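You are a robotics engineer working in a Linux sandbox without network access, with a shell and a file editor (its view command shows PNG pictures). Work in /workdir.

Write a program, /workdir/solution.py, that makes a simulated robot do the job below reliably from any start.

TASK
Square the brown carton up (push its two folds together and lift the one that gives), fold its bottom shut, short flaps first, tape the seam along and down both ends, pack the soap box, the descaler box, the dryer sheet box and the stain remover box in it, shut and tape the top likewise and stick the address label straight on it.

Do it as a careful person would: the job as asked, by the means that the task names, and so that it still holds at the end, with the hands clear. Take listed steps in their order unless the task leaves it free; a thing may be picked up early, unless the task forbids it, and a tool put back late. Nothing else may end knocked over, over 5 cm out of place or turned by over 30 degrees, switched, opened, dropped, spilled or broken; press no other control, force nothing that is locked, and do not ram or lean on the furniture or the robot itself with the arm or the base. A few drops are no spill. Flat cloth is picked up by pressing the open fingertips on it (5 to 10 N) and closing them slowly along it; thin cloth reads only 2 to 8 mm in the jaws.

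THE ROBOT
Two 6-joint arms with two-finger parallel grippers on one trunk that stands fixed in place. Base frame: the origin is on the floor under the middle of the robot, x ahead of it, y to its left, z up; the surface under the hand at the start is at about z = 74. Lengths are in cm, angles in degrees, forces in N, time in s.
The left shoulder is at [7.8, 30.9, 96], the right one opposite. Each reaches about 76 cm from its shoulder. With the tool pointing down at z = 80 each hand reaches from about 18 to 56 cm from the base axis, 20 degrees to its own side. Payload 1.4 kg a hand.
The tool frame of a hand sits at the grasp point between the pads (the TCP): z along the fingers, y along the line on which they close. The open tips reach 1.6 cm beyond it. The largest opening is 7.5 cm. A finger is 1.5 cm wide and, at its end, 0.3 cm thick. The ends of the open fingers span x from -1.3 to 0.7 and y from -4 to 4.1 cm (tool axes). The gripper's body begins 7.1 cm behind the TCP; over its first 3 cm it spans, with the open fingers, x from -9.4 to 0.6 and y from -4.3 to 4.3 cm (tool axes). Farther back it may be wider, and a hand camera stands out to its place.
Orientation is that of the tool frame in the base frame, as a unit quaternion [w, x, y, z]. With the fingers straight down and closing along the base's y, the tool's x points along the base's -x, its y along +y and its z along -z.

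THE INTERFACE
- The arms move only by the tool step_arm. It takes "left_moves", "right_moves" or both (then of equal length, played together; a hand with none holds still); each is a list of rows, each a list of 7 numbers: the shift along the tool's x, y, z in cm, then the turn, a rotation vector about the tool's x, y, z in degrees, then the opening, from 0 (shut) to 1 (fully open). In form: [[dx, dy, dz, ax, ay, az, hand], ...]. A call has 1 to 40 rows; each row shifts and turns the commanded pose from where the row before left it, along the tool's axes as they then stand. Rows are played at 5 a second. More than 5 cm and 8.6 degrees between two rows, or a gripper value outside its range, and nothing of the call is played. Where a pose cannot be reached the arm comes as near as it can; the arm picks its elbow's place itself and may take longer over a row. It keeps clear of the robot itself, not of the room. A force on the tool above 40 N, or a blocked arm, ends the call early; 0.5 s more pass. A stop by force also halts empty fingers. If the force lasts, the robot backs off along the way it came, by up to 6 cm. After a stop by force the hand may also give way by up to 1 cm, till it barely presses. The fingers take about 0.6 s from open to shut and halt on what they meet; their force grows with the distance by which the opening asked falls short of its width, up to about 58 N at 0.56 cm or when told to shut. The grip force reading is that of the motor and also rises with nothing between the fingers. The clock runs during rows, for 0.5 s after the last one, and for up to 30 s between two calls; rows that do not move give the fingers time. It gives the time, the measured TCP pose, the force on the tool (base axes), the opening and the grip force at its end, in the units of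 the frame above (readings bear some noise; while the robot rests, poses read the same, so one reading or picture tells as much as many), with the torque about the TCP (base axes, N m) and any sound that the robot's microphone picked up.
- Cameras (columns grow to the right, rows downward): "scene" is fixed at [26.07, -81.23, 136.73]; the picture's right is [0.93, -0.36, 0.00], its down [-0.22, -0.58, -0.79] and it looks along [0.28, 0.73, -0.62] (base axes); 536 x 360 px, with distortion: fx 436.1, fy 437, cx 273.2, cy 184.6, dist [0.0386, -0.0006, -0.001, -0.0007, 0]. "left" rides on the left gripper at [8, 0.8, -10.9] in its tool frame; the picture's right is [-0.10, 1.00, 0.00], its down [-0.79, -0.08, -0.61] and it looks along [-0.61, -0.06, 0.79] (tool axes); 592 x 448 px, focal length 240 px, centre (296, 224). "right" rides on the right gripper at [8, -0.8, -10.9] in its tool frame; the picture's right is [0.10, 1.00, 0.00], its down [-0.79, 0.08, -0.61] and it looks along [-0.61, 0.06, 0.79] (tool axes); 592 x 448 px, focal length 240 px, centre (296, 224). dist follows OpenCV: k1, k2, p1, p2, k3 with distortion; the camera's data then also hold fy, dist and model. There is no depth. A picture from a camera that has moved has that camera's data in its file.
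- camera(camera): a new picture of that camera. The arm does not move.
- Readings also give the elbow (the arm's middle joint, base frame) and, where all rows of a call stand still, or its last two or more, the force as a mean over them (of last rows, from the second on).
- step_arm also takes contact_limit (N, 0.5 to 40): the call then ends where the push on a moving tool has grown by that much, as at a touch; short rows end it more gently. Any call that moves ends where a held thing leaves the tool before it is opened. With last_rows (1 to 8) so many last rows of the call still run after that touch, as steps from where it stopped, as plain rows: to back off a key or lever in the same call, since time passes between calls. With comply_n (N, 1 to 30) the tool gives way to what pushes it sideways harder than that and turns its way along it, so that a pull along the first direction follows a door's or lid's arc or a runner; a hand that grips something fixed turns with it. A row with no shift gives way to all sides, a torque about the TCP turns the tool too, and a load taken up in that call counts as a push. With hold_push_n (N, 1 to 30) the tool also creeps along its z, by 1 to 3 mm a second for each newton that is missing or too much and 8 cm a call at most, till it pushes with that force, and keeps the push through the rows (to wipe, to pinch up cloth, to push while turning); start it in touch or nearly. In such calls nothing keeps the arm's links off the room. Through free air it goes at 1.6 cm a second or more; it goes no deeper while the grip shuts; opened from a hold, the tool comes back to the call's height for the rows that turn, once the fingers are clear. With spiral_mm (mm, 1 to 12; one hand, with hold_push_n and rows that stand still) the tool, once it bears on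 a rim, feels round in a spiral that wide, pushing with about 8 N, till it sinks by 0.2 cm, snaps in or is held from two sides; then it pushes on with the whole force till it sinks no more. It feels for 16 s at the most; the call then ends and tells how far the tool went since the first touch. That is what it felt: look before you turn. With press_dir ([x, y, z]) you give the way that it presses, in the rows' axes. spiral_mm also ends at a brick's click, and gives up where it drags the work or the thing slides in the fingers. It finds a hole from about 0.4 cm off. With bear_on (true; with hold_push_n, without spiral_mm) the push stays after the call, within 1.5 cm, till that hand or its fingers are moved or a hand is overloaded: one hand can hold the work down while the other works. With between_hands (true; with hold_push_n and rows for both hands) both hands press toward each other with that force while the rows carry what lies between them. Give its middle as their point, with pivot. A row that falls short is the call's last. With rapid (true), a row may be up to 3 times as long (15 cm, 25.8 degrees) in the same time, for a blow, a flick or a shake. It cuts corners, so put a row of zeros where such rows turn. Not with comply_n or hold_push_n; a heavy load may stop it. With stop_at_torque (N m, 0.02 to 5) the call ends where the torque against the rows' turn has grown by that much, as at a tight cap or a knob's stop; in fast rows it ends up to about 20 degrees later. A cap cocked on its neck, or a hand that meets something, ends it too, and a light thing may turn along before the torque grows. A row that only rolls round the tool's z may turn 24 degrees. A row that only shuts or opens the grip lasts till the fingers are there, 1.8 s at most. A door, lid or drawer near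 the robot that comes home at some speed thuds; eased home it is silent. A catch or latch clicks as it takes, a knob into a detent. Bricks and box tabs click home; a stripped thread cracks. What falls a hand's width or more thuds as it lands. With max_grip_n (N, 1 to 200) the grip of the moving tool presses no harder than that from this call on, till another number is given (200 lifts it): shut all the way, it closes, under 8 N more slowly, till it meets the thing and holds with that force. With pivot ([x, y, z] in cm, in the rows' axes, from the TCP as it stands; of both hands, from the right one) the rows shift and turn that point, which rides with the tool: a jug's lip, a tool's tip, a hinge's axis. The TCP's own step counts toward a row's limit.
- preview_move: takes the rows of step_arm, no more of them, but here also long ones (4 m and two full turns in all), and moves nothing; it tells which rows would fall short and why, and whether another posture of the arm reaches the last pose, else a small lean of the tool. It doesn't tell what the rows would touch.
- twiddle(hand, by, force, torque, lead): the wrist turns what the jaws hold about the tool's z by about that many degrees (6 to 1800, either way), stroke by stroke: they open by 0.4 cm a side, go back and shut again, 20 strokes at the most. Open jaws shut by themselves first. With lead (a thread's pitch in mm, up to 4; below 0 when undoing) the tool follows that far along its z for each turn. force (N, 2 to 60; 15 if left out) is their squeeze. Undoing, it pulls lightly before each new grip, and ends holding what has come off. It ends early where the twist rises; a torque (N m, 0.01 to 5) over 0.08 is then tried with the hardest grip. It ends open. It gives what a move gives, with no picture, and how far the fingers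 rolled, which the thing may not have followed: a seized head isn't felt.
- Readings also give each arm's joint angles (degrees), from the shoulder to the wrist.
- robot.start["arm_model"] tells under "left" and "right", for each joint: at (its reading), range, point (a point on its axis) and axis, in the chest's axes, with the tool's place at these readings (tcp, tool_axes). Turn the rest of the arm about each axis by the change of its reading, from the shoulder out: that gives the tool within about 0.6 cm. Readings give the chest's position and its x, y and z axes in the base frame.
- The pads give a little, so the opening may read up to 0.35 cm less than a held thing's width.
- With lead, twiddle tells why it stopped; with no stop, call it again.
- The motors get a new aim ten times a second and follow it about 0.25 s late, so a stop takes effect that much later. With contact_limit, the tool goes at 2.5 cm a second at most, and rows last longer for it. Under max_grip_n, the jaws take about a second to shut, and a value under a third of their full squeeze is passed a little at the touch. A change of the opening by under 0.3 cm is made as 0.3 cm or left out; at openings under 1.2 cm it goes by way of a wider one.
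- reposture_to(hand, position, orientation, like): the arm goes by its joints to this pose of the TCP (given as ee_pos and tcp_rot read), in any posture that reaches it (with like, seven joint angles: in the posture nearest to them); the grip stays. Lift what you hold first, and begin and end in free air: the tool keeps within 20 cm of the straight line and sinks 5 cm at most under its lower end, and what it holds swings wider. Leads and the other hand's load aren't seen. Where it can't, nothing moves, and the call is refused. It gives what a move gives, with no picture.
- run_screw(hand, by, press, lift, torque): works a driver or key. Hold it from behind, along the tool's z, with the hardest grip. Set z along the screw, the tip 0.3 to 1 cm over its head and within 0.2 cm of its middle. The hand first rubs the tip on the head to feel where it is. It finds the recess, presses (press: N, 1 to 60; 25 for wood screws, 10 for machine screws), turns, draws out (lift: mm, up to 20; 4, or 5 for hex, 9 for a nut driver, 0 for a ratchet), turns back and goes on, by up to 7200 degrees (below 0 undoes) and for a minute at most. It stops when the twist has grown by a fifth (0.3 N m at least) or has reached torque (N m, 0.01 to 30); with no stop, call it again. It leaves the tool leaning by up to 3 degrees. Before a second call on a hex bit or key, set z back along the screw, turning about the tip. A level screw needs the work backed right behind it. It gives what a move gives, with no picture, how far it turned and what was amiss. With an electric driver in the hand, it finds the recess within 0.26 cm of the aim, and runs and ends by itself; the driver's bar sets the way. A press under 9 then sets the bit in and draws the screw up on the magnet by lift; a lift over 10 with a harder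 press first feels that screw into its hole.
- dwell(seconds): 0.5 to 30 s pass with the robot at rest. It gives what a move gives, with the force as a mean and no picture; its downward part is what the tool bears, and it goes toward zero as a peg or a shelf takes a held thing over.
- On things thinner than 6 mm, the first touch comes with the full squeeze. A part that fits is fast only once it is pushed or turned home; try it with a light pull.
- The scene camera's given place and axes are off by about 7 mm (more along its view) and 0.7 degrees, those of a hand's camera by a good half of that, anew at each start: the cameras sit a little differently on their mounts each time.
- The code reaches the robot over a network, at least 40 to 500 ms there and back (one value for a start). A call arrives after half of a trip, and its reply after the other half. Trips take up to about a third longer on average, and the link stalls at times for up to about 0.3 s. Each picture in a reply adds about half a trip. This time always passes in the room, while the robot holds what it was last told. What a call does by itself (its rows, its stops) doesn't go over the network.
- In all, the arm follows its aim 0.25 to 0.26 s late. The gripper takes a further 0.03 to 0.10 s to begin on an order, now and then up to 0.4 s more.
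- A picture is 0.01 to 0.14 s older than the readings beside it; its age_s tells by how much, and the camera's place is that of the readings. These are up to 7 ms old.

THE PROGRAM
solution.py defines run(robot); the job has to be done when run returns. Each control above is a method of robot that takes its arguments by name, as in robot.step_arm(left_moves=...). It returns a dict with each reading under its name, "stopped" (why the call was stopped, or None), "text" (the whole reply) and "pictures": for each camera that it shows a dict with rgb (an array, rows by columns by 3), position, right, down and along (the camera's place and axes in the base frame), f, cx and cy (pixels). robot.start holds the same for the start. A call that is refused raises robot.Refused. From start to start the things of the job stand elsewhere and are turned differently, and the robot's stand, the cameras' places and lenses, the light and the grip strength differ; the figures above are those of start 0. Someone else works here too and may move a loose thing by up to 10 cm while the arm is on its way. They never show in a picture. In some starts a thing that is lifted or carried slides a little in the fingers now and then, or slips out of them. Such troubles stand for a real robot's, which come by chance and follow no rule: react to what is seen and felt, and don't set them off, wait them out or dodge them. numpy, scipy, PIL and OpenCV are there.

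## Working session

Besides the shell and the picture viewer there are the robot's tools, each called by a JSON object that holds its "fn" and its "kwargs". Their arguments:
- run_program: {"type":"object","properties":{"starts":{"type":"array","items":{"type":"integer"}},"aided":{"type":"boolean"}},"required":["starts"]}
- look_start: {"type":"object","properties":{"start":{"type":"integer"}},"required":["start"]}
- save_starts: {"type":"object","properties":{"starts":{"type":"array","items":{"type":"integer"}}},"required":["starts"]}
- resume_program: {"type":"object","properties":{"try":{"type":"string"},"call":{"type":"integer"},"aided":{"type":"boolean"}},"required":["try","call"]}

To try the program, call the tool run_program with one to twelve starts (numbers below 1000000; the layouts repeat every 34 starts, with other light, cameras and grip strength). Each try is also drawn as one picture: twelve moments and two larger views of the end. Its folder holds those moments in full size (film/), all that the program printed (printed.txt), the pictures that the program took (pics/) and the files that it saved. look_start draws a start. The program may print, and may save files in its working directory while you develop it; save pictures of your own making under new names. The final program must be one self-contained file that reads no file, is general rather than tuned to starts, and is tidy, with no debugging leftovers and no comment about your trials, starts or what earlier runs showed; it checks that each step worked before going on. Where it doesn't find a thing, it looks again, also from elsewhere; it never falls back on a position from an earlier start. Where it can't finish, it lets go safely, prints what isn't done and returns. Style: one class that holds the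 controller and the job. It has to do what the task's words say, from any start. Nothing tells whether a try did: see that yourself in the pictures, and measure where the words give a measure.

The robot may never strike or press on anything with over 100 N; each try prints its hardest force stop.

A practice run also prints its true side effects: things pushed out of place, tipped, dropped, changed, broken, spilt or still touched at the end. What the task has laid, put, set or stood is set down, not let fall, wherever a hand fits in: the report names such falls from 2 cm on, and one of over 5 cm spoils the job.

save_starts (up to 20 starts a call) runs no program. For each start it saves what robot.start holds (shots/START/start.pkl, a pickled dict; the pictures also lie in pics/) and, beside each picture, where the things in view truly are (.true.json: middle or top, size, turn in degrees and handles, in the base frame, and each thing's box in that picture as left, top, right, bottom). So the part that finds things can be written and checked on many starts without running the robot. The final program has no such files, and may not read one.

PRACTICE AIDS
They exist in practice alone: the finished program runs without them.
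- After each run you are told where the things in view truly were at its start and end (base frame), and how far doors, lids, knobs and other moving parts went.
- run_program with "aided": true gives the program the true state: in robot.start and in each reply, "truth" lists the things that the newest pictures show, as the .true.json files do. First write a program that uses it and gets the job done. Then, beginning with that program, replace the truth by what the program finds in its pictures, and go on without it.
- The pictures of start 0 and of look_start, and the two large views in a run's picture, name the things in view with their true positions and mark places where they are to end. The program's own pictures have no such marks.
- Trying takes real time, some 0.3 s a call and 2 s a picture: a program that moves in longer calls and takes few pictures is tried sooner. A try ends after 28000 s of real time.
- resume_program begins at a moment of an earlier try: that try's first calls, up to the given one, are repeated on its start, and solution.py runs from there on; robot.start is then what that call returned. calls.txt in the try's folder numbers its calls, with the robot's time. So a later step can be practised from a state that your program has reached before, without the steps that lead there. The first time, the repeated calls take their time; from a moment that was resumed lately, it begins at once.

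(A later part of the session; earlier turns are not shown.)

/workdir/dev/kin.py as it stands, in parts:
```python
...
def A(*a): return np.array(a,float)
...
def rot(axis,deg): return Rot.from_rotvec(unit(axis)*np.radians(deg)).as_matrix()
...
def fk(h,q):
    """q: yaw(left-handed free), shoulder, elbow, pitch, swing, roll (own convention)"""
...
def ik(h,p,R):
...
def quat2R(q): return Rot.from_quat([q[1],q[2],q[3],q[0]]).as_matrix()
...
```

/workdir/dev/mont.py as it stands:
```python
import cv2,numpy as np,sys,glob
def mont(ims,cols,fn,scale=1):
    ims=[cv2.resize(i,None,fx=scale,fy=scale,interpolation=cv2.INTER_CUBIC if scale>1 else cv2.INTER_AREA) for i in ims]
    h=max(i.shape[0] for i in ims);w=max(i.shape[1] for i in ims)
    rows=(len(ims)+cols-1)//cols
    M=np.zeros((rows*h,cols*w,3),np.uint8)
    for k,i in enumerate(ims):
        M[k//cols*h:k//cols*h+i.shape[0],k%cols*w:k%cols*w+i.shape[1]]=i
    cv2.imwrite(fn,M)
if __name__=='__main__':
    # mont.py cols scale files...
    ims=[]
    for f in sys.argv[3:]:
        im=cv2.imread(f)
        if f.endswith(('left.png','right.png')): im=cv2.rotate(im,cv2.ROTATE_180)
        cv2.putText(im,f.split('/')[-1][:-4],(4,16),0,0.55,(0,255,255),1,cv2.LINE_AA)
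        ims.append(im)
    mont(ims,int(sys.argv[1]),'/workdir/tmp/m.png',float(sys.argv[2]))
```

View /workdir/tmp/m.png

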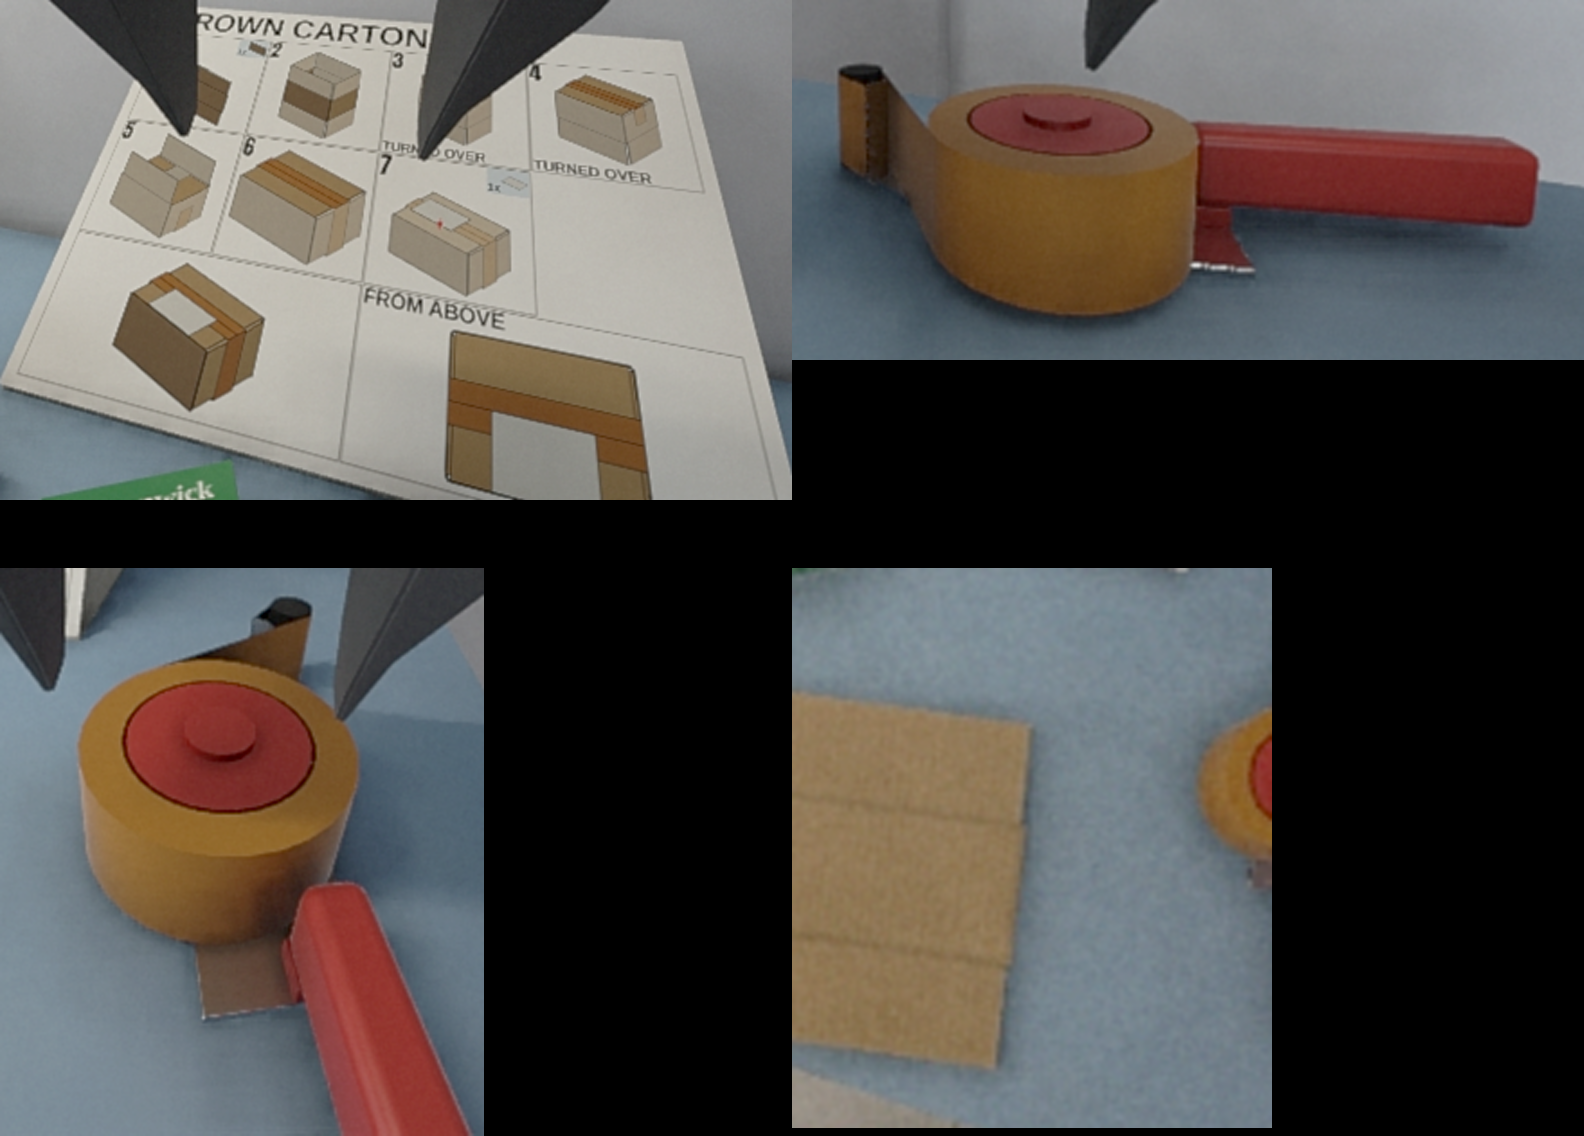

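View /workdir/runs/004_start18/film.png

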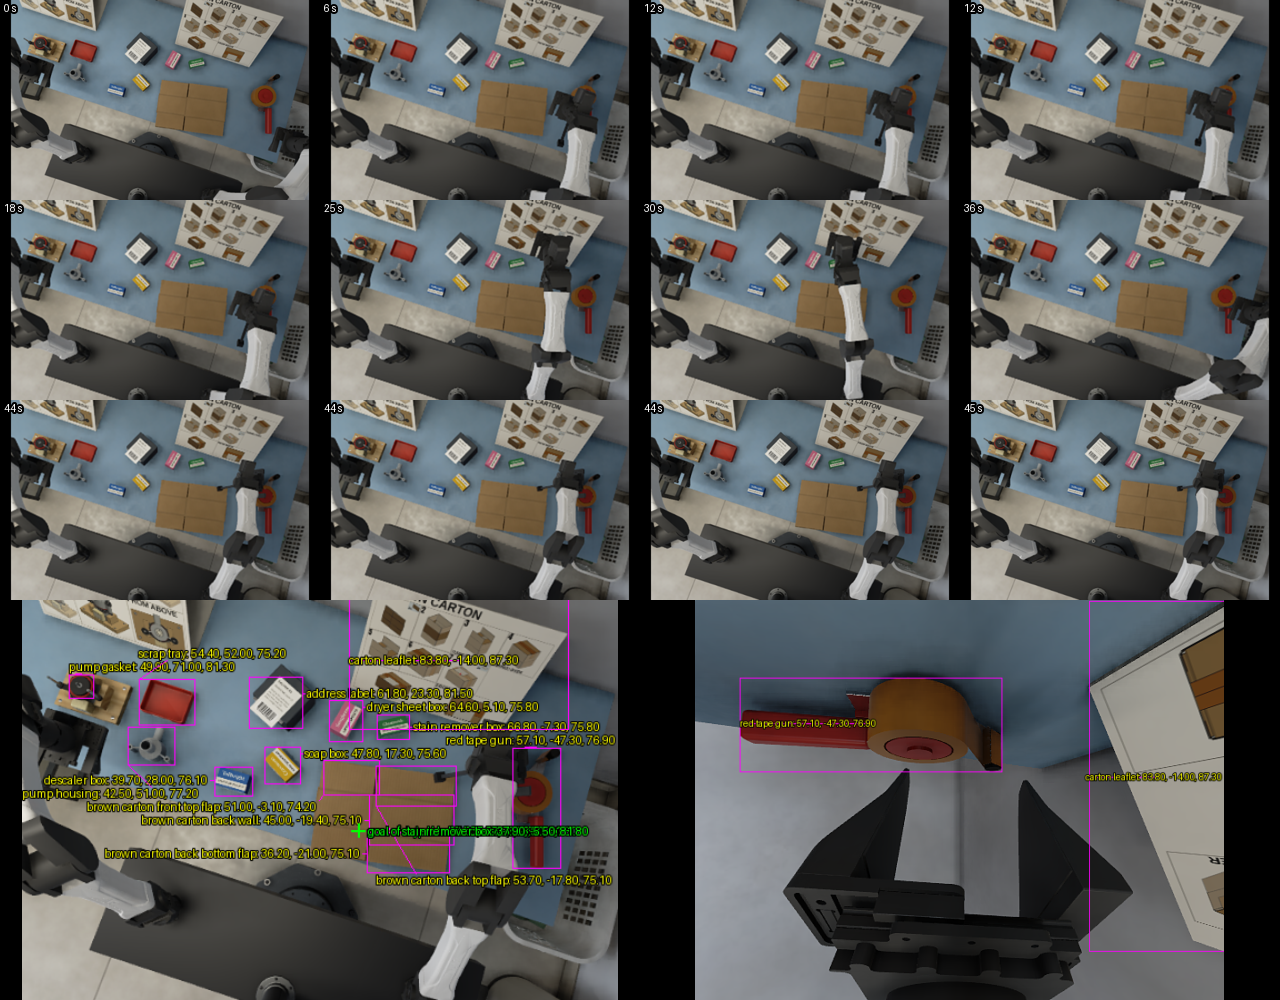

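```bash
cd /workdir; python3 -c "
import cv2,glob
print([(f,cv2.imread(f).shape) for f in sorted(glob.glob('runs/004_start18/film/*'))[:2]])"; ls runs/004_start18/film; cat shots/18/pics/000_scene.true.json | python3 -c "
import json,sys
for t in json.load(sys.stdin)['things']: print(t)"
```

```text
[('runs/004_start18/film/00_0s.png', (400, 640, 3)), ('runs/004_start18/film/01_6s.png', (400, 640, 3))]
00_0s.png
01_6s.png
02_12s.png
03_12s.png
04_18s.png
05_25s.png
06_30s.png
07_36s.png
08_44s.png
09_44s.png
10_44s.png
11_45s.png
{'name': 'brown carton', 'centre': [42.3, -4.7, 74.2], 'size': [21.0, 10.1, 0.4], 'yaw': -80.0, 'tilt': 0, 'foot_top_z': [74.0, 74.3]}
{'name': 'soap box', 'centre': [47.8, 17.3, 75.6], 'size': [8.2, 5.0, 3.2], 'yaw': 61.0, 'tilt': 0, 'foot_top_z': [74.0, 77.2], 'box': [218, 132, 250, 165]}
{'name': 'brown carton inside', 'top': [37.9, -5.5, 81.8], 'size': [19.8, 13.8], 'yaw': -80.0}
{'name': 'descaler box', 'centre': [39.7, 28.0, 76.1], 'size': [8.0, 4.8, 4.2], 'yaw': -88.0, 'tilt': 0, 'foot_top_z': [74.0, 78.2], 'box': [173, 150, 207, 176]}
{'name': 'dryer sheet box', 'centre': [64.6, 5.1, 75.8], 'size': [8.5, 5.2, 3.6], 'yaw': -11.0, 'tilt': 0, 'foot_top_z': [74.0, 77.6], 'box': [276, 90, 306, 127]}
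{'name': 'stain remover box', 'centre': [66.8, -7.3, 75.8], 'size': [7.5, 4.0, 3.6], 'yaw': -59.0, 'tilt': 0, 'foot_top_z': [74.0, 77.6], 'box': [319, 103, 348, 125]}
{'name': 'address label', 'centre': [61.8, 23.3, 81.5], 'size': [7.6, 11.4, 0.0], 'yaw': -114.0, 'tilt': 0, 'foot_top_z': [81.4, 81.6], 'box': [204, 69, 252, 115]}
{'name': 'pump housing', 'centre': [42.5, 51.0, 77.2], 'size': [11.5, 9.0, 6.4], 'yaw': -90.0, 'tilt': 0, 'foot_top_z': [74.0, 80.4], 'box': [95, 114, 137, 148]}
{'name': 'pump gasket', 'centre': [49.9, 71.0, 81.3], 'size': [6.0, 6.0, 0.3], 'yaw': -90.0, 'tilt': 0, 'foot_top_z': [81.2, 81.5], 'box': [42, 67, 64, 88]}
{'name': 'red tape gun', 'centre': [57.1, -47.3, 76.9], 'size': [30.7, 12.5, 5.8], 'yaw': 15.0, 'tilt': 0, 'foot_top_z': [74.0, 79.8], 'handles': [[48.5, -51.4, 76.9]], 'box': [431, 133, 484, 241]}
{'name': 'scrap tray', 'centre': [54.4, 52.0, 75.2], 'size': [12.0, 9.0, 2.5], 'yaw': -90.0, 'tilt': 0, 'foot_top_z': [74.0, 76.5], 'box': [105, 71, 155, 112]}
{'name': 'brown carton right bottom flap', 'centre': [37.1, -23.9, 74.4], 'handles': [[33.8, -22.1, 74.4]], 'moves': 'turns', 'axis': [-0.18, 0.98, -0.03], 'pivot': [40.9, -23.2, 74.4], 'now': -0.0, 'shut_open': [90.0, 0.0]}
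{'name': 'brown carton back bottom flap', 'centre': [36.2, -21.0, 75.1], 'handles': [[33.9, -24.9, 75.1]], 'moves': 'turns', 'axis': [0.18, -0.98, 0.0], 'pivot': [40.0, -20.3, 75.1], 'now': 0.0, 'shut_open': [90.0, 0.0], 'box': [310, 209, 384, 245]}
{'name': 'brown carton right wall', 'centre': [45.5, -22.4, 74.4], 'moves': 'turns', 'axis': [-0.98, -0.18, 0.0], 'pivot': [44.2, -15.0, 74.3], 'now': 2.0, 'shut_open': [90.0, 0.0]}
{'name': 'brown carton back wall', 'centre': [45.0, -19.4, 75.1], 'moves': 'turns', 'axis': [-0.98, -0.18, 0.0], 'pivot': [46.8, -29.8, 74.9], 'now': 178.0, 'shut_open': [90.0, 0.0], 'box': [312, 175, 388, 220]}
{'name': 'brown carton back top flap', 'centre': [53.7, -17.8, 75.1], 'handles': [[56.6, -17.3, 75.1]], 'moves': 'turns', 'axis': [-0.18, 0.98, 0.0], 'pivot': [50.0, -18.5, 75.1], 'now': 0.0, 'shut_open': [90.0, 0.0], 'box': [318, 149, 390, 185]}
```

```bash
cd /workdir; cat > dev/viz.py <<'E'
import sys; sys.path.insert(0,'/workdir/dev')
from kin import *
import cv2,json,pickle
from mont import mont
def loadpic(f):
    p=json.load(open(f[:-4]+'.json')); p={k:(np.array(v) if isinstance(v,list) else v) for k,v in p.items()}
    p['rgb']=cv2.imread(f)[:,:,::-1].copy(); return p
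def proj(p,P):
    P=np.atleast_2d(P)-p['position']
    x,y,z=P@p['right'],P@p['down'],P@p['along']
    z=np.maximum(z,0.5)
    x=x/z;y=y/z
    if 'dist' in p:
        k1,k2,p1,p2,k3=p['dist']; r2=x*x+y*y; f=1+k1*r2+k2*r2*r2
        x,y=x*f+2*p1*x*y+p2*(r2+2*x*x),y*f+p1*(r2+2*y*y)+2*p2*x*y
    return np.stack([p['f']*x+p['cx'],p.get('fy',p['f'])*y+p['cy']],1)
def backz(p,uv,z):
    uv=np.atleast_2d(uv).astype(float)
    d=(uv[:,0:1]-p['cx'])/p['f']*p['right']+(uv[:,1:2]-p['cy'])/p.get('fy',p['f'])*p['down']+p['along']
    return p['position']+d*((z-p['position'][2])/d[:,2:3])
def truth(s):
    T={}
    for c in ['scene','right','left']:
        for t in json.load(open(f'/workdir/shots/{s%34}/pics/000_{c}.true.json'))['things']: T[t['name']]=t
    return T
def boxedges(c,size,R):
    S=[np.array(c)+R@(np.array(size)/2*A(i,j,k)) for i in(-1,1) for j in (-1,1) for k in (-1,1)]
    return [(S[a],S[b]) for a in range(8) for b in range(a) if bin(a^b).count('1')==1]
def draw(p,im,edges,col=(0,255,0),s=1):
    for a,b in edges:
        P=np.linspace(a,b,8)
        if ((P-p['position'])@p['along']).min()<1: continue
        uv=(proj(p,P)+0.5)*s-0.5
        cv2.polylines(im,[(uv*16).astype(np.int32)],False,col,1,cv2.LINE_AA,4)
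def truthedges(T):
    E=[]
    for n,t in T.items():
        if n.endswith(('box','label')): E+=boxedges(t['centre'],t['size'],rot(Z,t['yaw']))
    t=T['brown carton inside'];R=rot(Z,t['yaw']);c=A(*t['top'][:2],74.6)+R@A(7.5,4.45,0)
    E+=boxedges(c,(36,24.8,1.1),R)
    return E
if __name__=='__main__':
    ims=[]
    for s in [0,1,2,3,4,5,6,7,9]:
        p=loadpic(f'/workdir/shots/{s}/pics/000_right.png'); im=p['rgb'][:,:,::-1].copy()
        draw(p,im,truthedges(truth(s))); ims.append(im[60:330])
    mont(ims,3,'/workdir/tmp/m.png',0.9)
E
python3 dev/viz.py
```

```text
(no output)
```

View /workdir/tmp/m.png

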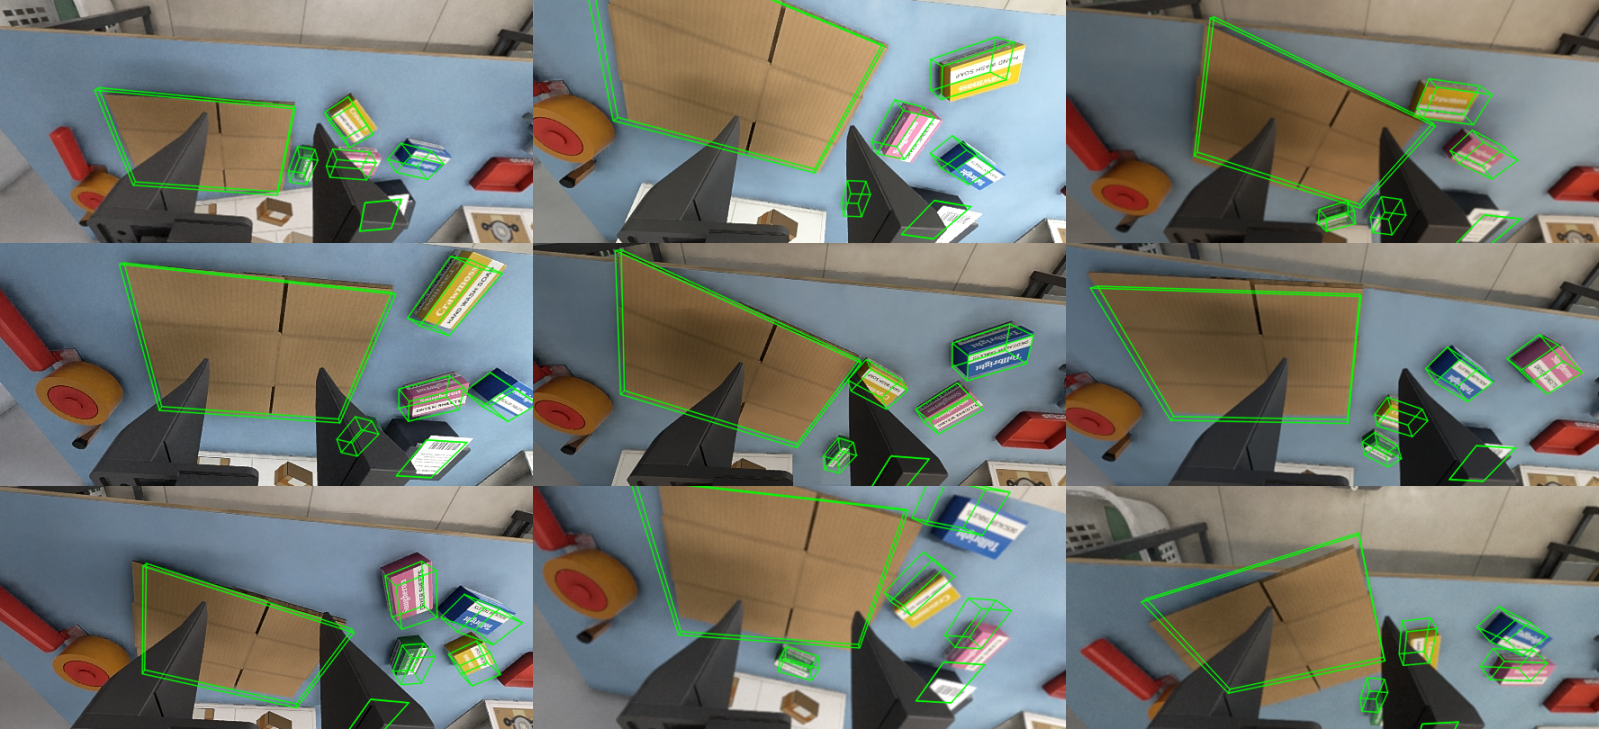

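```bash
cd /workdir; cat > dev/ctl.py <<'E'
import sys,os,pickle,json; sys.path.insert(0,'/workdir/dev')
from kin import *
import cv2
np.set_printoptions(precision=1,suppress=True,linewidth=200)
H=('left','right')
TIP=A(-0.3,0,1.6)
def down(yaw=0,tilt=0,roll=0): return rot(Z,yaw)@rot(Y,180-tilt)@rot(Z,roll)
def slerp(R0,R1,t): return R0@Rot.from_rotvec(Rot.from_matrix(R0.T@R1).as_rotvec()*t).as_matrix()
def angle(R0,R1): return np.degrees(Rot.from_matrix(R0.T@R1).magnitude())
class C:
    def __init__(s,robot,load=None):
        s.robot=robot; s.r=robot.start; s.n=0; s.T={}; s.v={}; s.quiet=False
        s.aim={h:(*s.pose(h),1.0) for h in H}
        s.note(s.r)
        if load:
            d=pickle.load(open(load,'rb')); s.aim=d['aim']; s.n=d['n']; s.v=d['v']; s.T={**d['T'],**s.T}
            if 'left_ee_pos' not in s.r: s.r=d['r']
    def save(s,name):
        r={k:v for k,v in s.r.items() if k!='pictures'}
        pickle.dump(dict(aim=s.aim,n=s.n,v=s.v,T=s.T,r=r),open(f'{name}.pkl','wb')); print('CKPT',name,'call',s.n)
    def note(s,r):
        for t in r.get('truth',[]): s.T[t['name']]=dict(t,n=s.n)
    def call(s,f,**kw):
        r=getattr(s.robot,f)(**kw); s.n+=1; s.note(r)
        if 'left_ee_pos' in r: s.r=r
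        return r
    def pose(s,h): return A(*s.r[h+'_ee_pos']),quat2R(s.r[h+'_tcp_rot'])
    def tip(s,h): p,R=s.pose(h); return p+R@TIP
    def force(s,h): return A(*s.r[h+'_force'])
    def sync(s,h): s.aim[h]=(*s.pose(h),s.aim[h][2])
    def play(s,P,**kw):
        """P: hand -> list of (p,R,g), one a row"""
        n=len(next(iter(P.values())))
        for h in P:
            m=min(ik(h,p,R)[1] for p,R,g in P[h])
            if m<1: print('  !!',h,'margin %.1f'%m,min((ik(h,p,R) for p,R,g in P[h]),key=lambda a:a[1])[0])
        for i in range(0,n,40):
            args={}
            for h in P:
                seq=[s.aim[h]]+P[h][i:i+40]
                args[h+'_moves']=[[*map(float,a[1].T@(b[0]-a[0])),*map(float,np.degrees(Rot.from_matrix(a[1].T@b[1]).as_rotvec())),float(b[2])] for a,b in zip(seq,seq[1:])]
                s.aim[h]=seq[-1]
            r=s.call('step_arm',**args,**kw)
            extra={k:v for k,v in r.items() if not k.startswith(('left_','right_','chest')) and k not in('t','text','truth','pictures','stopped') and 'joints allow' not in k}
            if extra: print('  ',str(extra)[:400])
            if r['stopped']:
                print('  STOP',r['stopped'])
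                for h in P: s.sync(h)
                return False
        return True
    def move(s,left=None,right=None,step=3,turn=7,wait=0,tip=True,log=True,**kw):
        W={h:(w if isinstance(w,list) else [w]) for h,w in(('left',left),('right',right)) if w is not None}
        off=TIP if tip is True else (A(0,0,0) if tip is False else tip)
        P={h:[] for h in W}; cur={h:(s.aim[h][0]+s.aim[h][1]@off,*s.aim[h][1:]) for h in W}
        for k in range(max(map(len,W.values()))):
            nxt={}
            for h in W:
                w=tuple(W[h][min(k,len(W[h])-1)])+(None,None)
                nxt[h]=tuple(c if a is None else (np.array(a,float) if j<2 else a) for j,(a,c) in enumerate(zip(w,cur[h])))
            n=int(np.ceil(max(max(np.linalg.norm(nxt[h][0]-cur[h][0])/step,angle(cur[h][1],nxt[h][1])/turn,1) for h in W)-1e-6))
            for h in W:
                for j in range(1,n+1):
                    R=slerp(cur[h][1],nxt[h][1],j/n)
                    P[h].append((cur[h][0]+(nxt[h][0]-cur[h][0])*j/n-R@off,R,cur[h][2]+(nxt[h][2]-cur[h][2])*j/n))
            cur=nxt
        for h in W: P[h]+=[P[h][-1]]*wait
        ok=s.play(P,**kw)
        if log: s.log(*W)
        return ok
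    def joint(s,**W):
        """joint-space move to tip poses"""
        Q={}
        for h,w in W.items():
            Q[h]=(ik(h,*s.aim[h][:2])[0],ik(h,np.array(w[0],float)-w[1]@TIP,w[1])[0],w[2] if len(w)>2 else s.aim[h][2])
        n=2
        while True:
            P={h:[(*fk(h,a+(b-a)*j/n)[:2],g) for j in range(n+1)] for h,(a,b,g) in Q.items()}
            if all(np.linalg.norm(a[0]-b[0])<3.5 and angle(a[1],b[1])<7.5 for h in P for a,b in zip(P[h],P[h][1:])): break
            n+=1
        ok=s.play({h:P[h][1:] for h in P}); s.log(*W); return ok
    def log(s,*hs):
        o=f'#{s.n}'
        for h in hs or H:
            p,R=s.pose(h)
            o+=f' {h[0].upper()} tip{s.tip(h)} e{p-s.aim[h][0]} {angle(R,s.aim[h][1]):.0f}d F{s.force(h).round(0)} g{s.r[h+"_finger_gap"]:.2f}'
        print(o)
    def pic(s,c):
        return s.call('camera',camera=c)['pictures'][c]
    def carton(s):
        o=''
        for n,t in sorted(s.T.items()):
            if t['n']==s.n and n.startswith('brown carton'):
                k=''.join(w[0] if w!='bottom' else 'B' for w in n.split()[2:])
                if 'now' in t: o+=f' {k}:{t["now"]:.0f}'
                elif k=='': o+=f' c{t["centre"]} y{t["yaw"]:.0f} t{t["tilt"]}'
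                else: o+=f' in{t["top"]} y{t["yaw"]:.0f}'
        print('   carton',o)
    def gun(s):
        t=s.T.get('red tape gun',{}); print('   gun',s.n-t.get('n',0),{k:t.get(k) for k in('centre','yaw','tilt','handles','foot_top_z')})
E
cat > solution.py <<'E'
import sys; sys.path.insert(0,'/workdir/dev')
from ctl import *
def run(robot):
    c=C(robot)
    t=c.T['brown carton']; F=rot(Z,t['yaw']+90); o=A(*t['centre'][:2],74)
    P=lambda x,y,z:o+F@A(x,y,z)
    RL=F@rot(X,-15)@down(0,10); RR=F@rot(X,45)@down()
    c.joint(left=(P(0,13,12),RL,0),right=(P(0,-29,10),RR,0))
    c.move(left=(P(0,12,2),RL,0),right=(P(0,-28,2),RR,0)); c.pic('left'); c.pic('right')
    c.save('a')
    for z in (0.5,0,-0.5,-1,-1.5,-1.5,0):
        c.move(left=(P(0,12,z),),right=(P(0,-28,z),),wait=2)
    for d in (0,0.5,1,1.5,2,2.5,3):
        c.move(left=(P(0,11.5-d,0),),right=(P(0,-26.5+d,0),),wait=2); c.carton()
    c.pic('left'); c.pic('right'); c.save('b')
    for a in (10,20,30,45,60,75,90):
        c.move(right=(P(0,-10.5-13*np.cos(np.radians(a)),13*np.sin(np.radians(a))),),step=1,wait=2); c.carton()
        if a in(30,60,90): c.pic('left'); c.pic('right'); c.pic('scene')
    c.save('c')
E
```

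```text
(no output)
```

{"fn": "run_program", "kwargs": {"starts": [3], "aided": true}}

```text
start 3: the program ran to its end; ended at 34 s after 36 calls; force stops 0; side effects: parcel is still touched; picture: runs/005_start3/film.png
truly, at the start (base frame, cm): brown carton middle [42.4, -1.5, 74.2], turned -90.0 degrees; soap box middle [29.6, 16.2, 75.6], turned 169.0 degrees; brown carton inside top [37.9, -1.5, 81.8], turned -90.0 degrees; descaler box middle [44.7, 35.2, 76.1], turned 68.0 degrees; dryer sheet box middle [46.5, 22.9, 75.8], turned 116.0 degrees; stain remover box middle [57.9, 13.4, 75.8], turned -13.0 degrees; address label middle [56.9, 25.5, 81.5], turned -90.0 degrees; brown carton back bottom flap middle [33.5, -16.5, 75.1], turned to 0.0 degrees (shut 90.0, open 0.0); brown carton front bottom flap middle [33.5, -1.5, 74.2], turned to 0.0 degrees (shut 90.0, open 0.0); brown carton left bottom flap middle [33.9, 1.5, 74.8], turned to 0.0 degrees (shut 90.0, open 0.0); brown carton right bottom flap middle [33.9, -19.5, 74.4], turned to -0.0 degrees (shut 90.0, open 0.0); brown carton back wall middle [42.4, -16.5, 75.1], turned to 178.0 degrees (shut 90.0, open 0.0); brown carton left wall middle [42.4, 1.5, 74.8], turned to 2.0 degrees (shut 90.0, open 0.0); brown carton right wall middle [42.4, -19.5, 74.4], turned to 2.0 degrees (shut 90.0, open 0.0); brown carton back top flap middle [51.3, -16.5, 75.1], turned to 0.0 degrees (shut 90.0, open 0.0); brown carton front top flap middle [51.3, -1.5, 74.2], turned to 0.0 degrees (shut 90.0, open 0.0)
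truly, at the end (base frame, cm): brown carton middle [42.4, -2.2, 74.2], turned -90.0 degrees; soap box middle [29.6, 16.2, 75.6], turned 169.0 degrees; brown carton inside top [37.9, -2.2, 81.8], turned -90.0 degrees; descaler box middle [44.7, 35.2, 76.1], turned 68.0 degrees; dryer sheet box middle [46.5, 22.9, 75.8], turned 116.0 degrees; stain remover box middle [57.9, 13.4, 75.8], turned -13.0 degrees; address label middle [56.9, 25.5, 81.5], turned -90.0 degrees; brown carton left wall middle [42.4, 0.8, 74.8], turned to 2.0 degrees (shut 90.0, open 0.0); brown carton left bottom flap middle [33.9, 0.8, 74.8], turned to 0.0 degrees (shut 90.0, open 0.0); brown carton left top flap middle [50.9, 0.8, 74.8], turned to 0.0 degrees (shut 90.0, open 0.0); brown carton back wall middle [42.4, -17.2, 75.1], turned to 178.0 degrees (shut 90.0, open 0.0); brown carton front bottom flap middle [33.5, -2.2, 74.2], turned to 0.0 degrees (shut 90.0, open 0.0); brown carton front top flap middle [51.3, -2.2, 74.2], turned to 0.0 degrees (shut 90.0, open 0.0); brown carton right wall middle [42.4, -20.2, 74.4], turned to 2.0 degrees (shut 90.0, open 0.0); brown carton back bottom flap middle [33.5, -17.2, 75.1], turned to 0.0 degrees (shut 90.0, open 0.0); brown carton back top flap middle [51.3, -17.2, 75.1], turned to 0.0 degrees (shut 90.0, open 0.0)
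truly, parts that move: brown carton back bottom flap turns from 90 (shut) to 0 (open) degrees: 0 at the start, 0 to 0 on the way, 0 at the end; brown carton front bottom flap turns from 90 (shut) to 0 (open) degrees: 0 at the start, 0 to 0 on the way, 0 at the end; brown carton left bottom flap turns from 90 (shut) to 0 (open) degrees: 0 at the start, 0 to 0 on the way, 0 at the end; brown carton right bottom flap turns from 90 (shut) to 0 (open) degrees: -0 at the start, -0 to -0 on the way, -0 at the end; brown carton back wall turns from 90 (shut) to 0 (open) degrees: 178 at the start, 178 to 178 on the way, 178 at the end; brown carton left wall turns from 90 (shut) to 0 (open) degrees: 2 at the start, 2 to 2 on the way, 2 at the end; brown carton right wall turns from 90 (shut) to 0 (open) degrees: 2 at the start, 2 to 2 on the way, 2 at the end; brown carton back top flap turns from 90 (shut) to 0 (open) degrees: 0 at the start, 0 to 0 on the way, 0 at the end
 e[ 1.3 -0.3  1.8] 3d F[ 1. -2.  8.] g0.00
   carton  c[42.4, -1.5, 74.2] y-90 t0 btf:0 bw:178 in[37.9, -1.5, 81.8] y-90 lBf:0 ltf:0 lw:2 rBf:-0 rtf:-0 rw:2
#15 L tip[42.6  9.9 74.4] e[0.2 1.4 0.4] 2d F[-1.  5.  6.] g0.00 R tip[ 43.9 -27.2  75.8] e[ 1.4 -0.7  1.8] 3d F[-0. -4.  9.] g0.00
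   carton  c[42.4, -1.5, 74.2] y-90 t0 btf:0 bw:178 in[37.9, -1.5, 81.8] y-90 lBf:0 ltf:0 lw:2 rBf:-0 rtf:-0 rw:2
#16 L tip[42.6  9.8 74.4] e[0.2 1.7 0.5] 3d F[-1.  4.  5.] g0.00 R tip[ 43.9 -26.5  75.7] e[ 1.4 -0.5  1.7] 3d F[ 1. -3.  8.] g0.00
   carton  c[42.4, -1.5, 74.2] y-90 t0 btf:0 bw:178 in[37.9, -1.5, 81.8] y-90 lBf:0 ltf:0 lw:2 rBf:-0 rtf:-0 rw:2
#17 L tip[42.7  8.1 74.6] e[0.3 0.5 0.6] 1d F[-1.  0.  1.] g0.00 R tip[ 43.9 -26.3  75.7] e[ 1.4 -0.8  1.7] 3d F[ 0. -4.  7.] g0.00
   carton  c[42.4, -2.1, 74.2] y-90 t0 btf:0 bw:178 in[37.9, -2.2, 81.8] y-90 lBf:0 ltf:0 lw:2 rBf:-0 rtf:-0 rw:2
#18 L tip[42.7  8.  74.5] e[0.3 0.9 0.5] 1d F[-2.  4.  4.] g0.00 R tip[ 44.  -25.6  75.7] e[ 1.5 -0.6  1.6] 3d F[ 1. -3.  7.] g0.00
   carton  c[42.4, -2.2, 74.2] y-90 t0 btf:0 bw:178 in[37.9, -2.2, 81.8] y-90 lBf:0 ltf:0 lw:2 rBf:-0 rtf:-0 rw:2
CKPT b call 20
#21 R tip[ 42.9 -24.8  76.3] e[ 0.4 -0.   0. ] 1d F[ 1. -0.  1.] g0.00
   carton  c[42.4, -2.2, 74.2] y-90 t0 bBf:0 btf:0 bw:178 in[37.9, -2.2, 81.8] y-90 lBf:0 ltf:0 lw:2 rBf:-0 rtf:-0 rw:2
#22 R tip[ 42.4 -24.1  78.3] e[ 0.   0.1 -0.2] 1d F[ 1. -0. -0.] g0.00
   carton  c[42.4, -2.2, 74.2] y-90 t0 bBf:0 btf:0 bw:178 in[37.9, -2.2, 81.8] y-90 lBf:0 ltf:0 lw:2 rBf:-0 rtf:-0 rw:2
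#23 R tip[ 42.5 -23.2  80.4] e[ 0.1 -0.  -0.1] 1d F[ 1. -0. -1.] g0.00
   carton  c[42.4, -2.2, 74.2] y-90 t0 bBf:0 btf:0 bw:178 in[37.9, -2.2, 81.8] y-90 lBf:0 ltf:0 lw:2 rBf:-0 rtf:-0 rw:2
#27 R tip[ 42.6 -21.1  83.1] e[ 0.2  0.1 -0.1] 0d F[ 0. -0. -0.] g0.00
   carton  c[42.4, -2.2, 74.2] y-90 t0 bBf:0 btf:0 bw:178 in[37.9, -2.2, 81.8] y-90 lBf:0 ltf:0 lw:2 rBf:-0 rtf:-0 rw:2
#28 R tip[ 42.5 -18.6  85.1] e[ 0.1 -0.1 -0.1] 0d F[ 2. -0.  0.] g0.00
   carton  c[42.4, -2.2, 74.2] y-90 t0 bBf:0 bw:178 fBf:0 ftf:0 in[37.9, -2.2, 81.8] y-90 lBf:0 ltf:0 lw:2 rBf:-0 rw:2
#32 R tip[ 42.4 -15.5  86.4] e[ 0.  -0.2 -0.2] 0d F[ 1. -1. -0.] g0.00
   carton  c[42.4, -2.2, 74.2] y-90 t0 bBf:0 btf:0 bw:178 fBf:0 ftf:0 in[37.9, -2.2, 81.8] y-90 lBf:0 ltf:0 lw:2 rw:2
#33 R tip[ 42.5 -12.2  86.8] e[ 0.1 -0.2 -0.2] 0d F[2. 0. 1.] g0.00
   carton  c[42.4, -2.2, 74.2] y-90 t0 bBf:0 btf:0 bw:178 fBf:0 ftf:0 in[37.9, -2.2, 81.8] y-90 lBf:0 ltf:0 lw:2 rw:2
CKPT c call 36
```

```bash
cd /workdir; head -16 runs/005_start3/printed.txt; python3 dev/mont.py 3 0.9 $(ls runs/005_start3/pics/*.png | tail -n +4| head -4) runs/005_start3/film/05* runs/005_start3/film/07*
```

```text
#1 L tip[42.5 11.7 86. ] e[0.1 0.2 0. ] 0d F[-2.  0.  0.] g0.00 R tip[ 42.4 -30.6  84.2] e[-0.  -0.1  0.2] 0d F[-3.  1.  1.] g0.00
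#2 L tip[42.7 10.4 76.5] e[ 0.3 -0.1  0.5] 0d F[0. 0. 1.] g0.00 R tip[ 42.6 -29.8  76.7] e[ 0.2 -0.3  0.7] 0d F[-0.  0.  3.] g0.00
CKPT a call 4
#5 L tip[42.5 10.4 74.8] e[ 0.1 -0.1  0.3] 0d F[-0.  1.  1.] g0.00 R tip[ 42.8 -29.7  76.5] e[ 0.3 -0.2  2. ] 1d F[-3.  0.  8.] g0.00
#6 L tip[42.6 10.4 74.5] e[ 0.2 -0.1  0.5] 0d F[-1.  0.  3.] g0.00 R tip[ 42.8 -29.7  76.5] e[ 0.4 -0.2  2.5] 1d F[-4. -0. 11.] g0.00
#7 L tip[42.6 10.4 74.5] e[ 0.2 -0.1  0.9] 0d F[-2.  1.  5.] g0.00 R tip[ 43.1 -29.6  76.5] e[ 0.7 -0.1  3. ] 2d F[-4. -1. 12.] g0.00
#8 L tip[42.6 10.4 74.4] e[ 0.2 -0.1  1.4] 0d F[-3.  2.  8.] g0.00 R tip[ 43.2 -29.6  76.5] e[ 0.8 -0.1  3.5] 2d F[-5. -1. 13.] g0.00
#9 L tip[42.6 10.4 74.4] e[ 0.2 -0.1  1.9] 0d F[-2.  2. 10.] g0.00 R tip[ 43.8 -29.5  76.4] e[1.4 0.  3.8] 4d F[-5.  0. 14.] g0.00
#10 L tip[42.6 10.4 74.4] e[ 0.2 -0.1  1.9] 0d F[-3.  2. 10.] g0.00 R tip[ 43.8 -29.5  76.4] e[1.4 0.  3.8] 4d F[-4.  0. 14.] g0.00
#11 L tip[42.6 10.4 74.5] e[ 0.2 -0.1  0.5] 0d F[1. 1. 2.] g0.00 R tip[ 43.8 -29.4  76.5] e[1.3 0.  2.4] 4d F[-1. -0.  9.] g0.00
#12 L tip[42.6 10.3 74.5] e[0.2 0.3 0.5] 0d F[-1.  2.  3.] g0.00 R tip[ 43.9 -28.4  76.3] e[ 1.4 -0.4  2.2] 4d F[-2. -3.  9.] g0.00
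   carton  c[42.4, -1.5, 74.2] y-90 t0 bw:178 fBf:0 in[37.9, -1.5, 81.8] y-90 lBf:0 ltf:0 lw:2 rBf:-0 rtf:-0 rw:2
#13 L tip[42.6 10.  74.5] e[0.2 0.5 0.5] 1d F[-2.  1.  2.] g0.00 R tip[ 43.7 -27.5  75.9] e[ 1.2 -0.   1.8] 3d F[-1. -0.  4.] g0.00
   carton  c[42.4, -1.5, 74.2] y-90 t0 btf:0 bw:178 in[37.9, -1.5, 81.8] y-90 lBf:0 ltf:0 lw:2 rBf:-0 rtf:-0 rw:2
#14 L tip[42.6 10.  74.5] e[0.2 0.9 0.5] 1d F[-1.  4.  4.] g0.00 R tip[ 43.8 -27.3  75.8] e[ 1.3 -0.3  1.8] 3d F[ 1. -2.  8.] g0.00
   carton  c[42.4, -1.5, 74.2] y-90 t0 btf:0 bw:178 in[37.9, -1.5, 81.8] y-90 lBf:0 ltf:0 lw:2 rBf:-0 rtf:-0 rw:2
```

View /workdir/tmp/m.png

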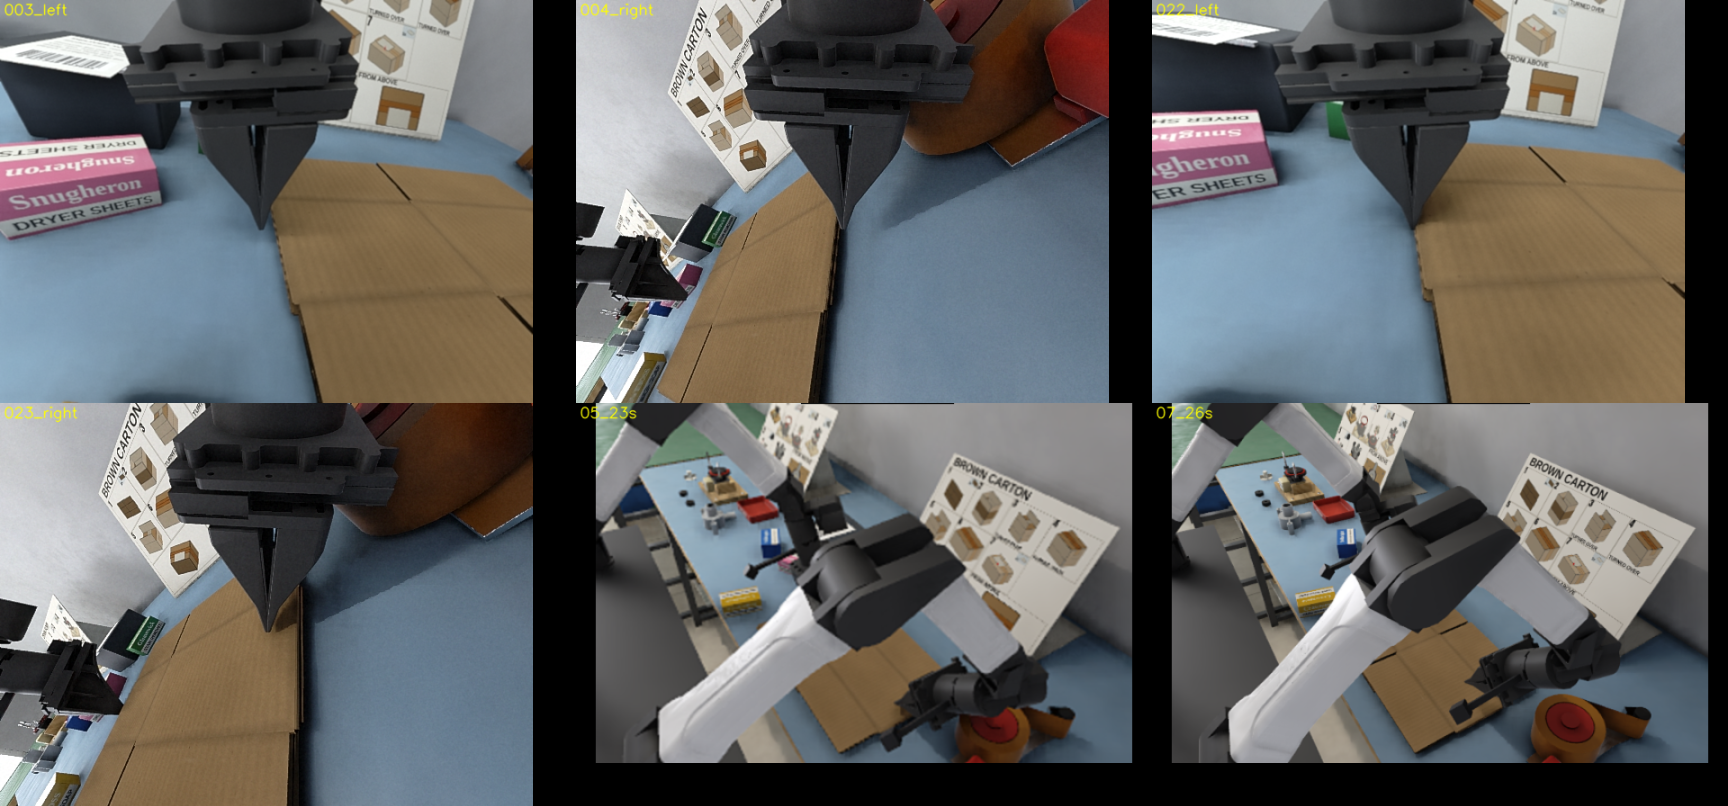

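```bash
cd /workdir; cat > solution.py <<'E'
import sys; sys.path.insert(0,'/workdir/dev')
from ctl import *
def run(robot):
    c=C(robot)
    t=c.T['brown carton']; F=rot(Z,t['yaw']+90); o=A(*t['centre'][:2],74)
    P=lambda x,y,z:o+F@A(x,y,z)
    RL=F@rot(X,-15)@down(0,10); RR=F@rot(X,20)@down()
    c.joint(left=(P(0,13,12),RL,0),right=(P(0,-28,10),RR,0))
    c.move(left=(P(0,12,2),RL,0),right=(P(0,-27.5,2),RR,0))
    c.move(left=(P(0,12,0),),right=(P(0,-27.5,0),),wait=2)
    c.save('a')
    for d in (0,0.5,1,2,3):
        c.move(left=(P(0,11.5-d,0),),right=(P(0,-26.5+d,0),),wait=2); c.carton()
    c.pic('left'); c.pic('right'); c.save('b')
    for a in (5,10,20,30,45,60,75,90):
        c.move(right=(P(0,-10.5-13*np.cos(np.radians(a)),13*np.sin(np.radians(a))),),step=1,wait=2); c.carton()
        if a in(20,60,90): c.pic('left'); c.pic('right'); c.pic('scene')
    c.save('c')
E
```

```text
(no output)
```

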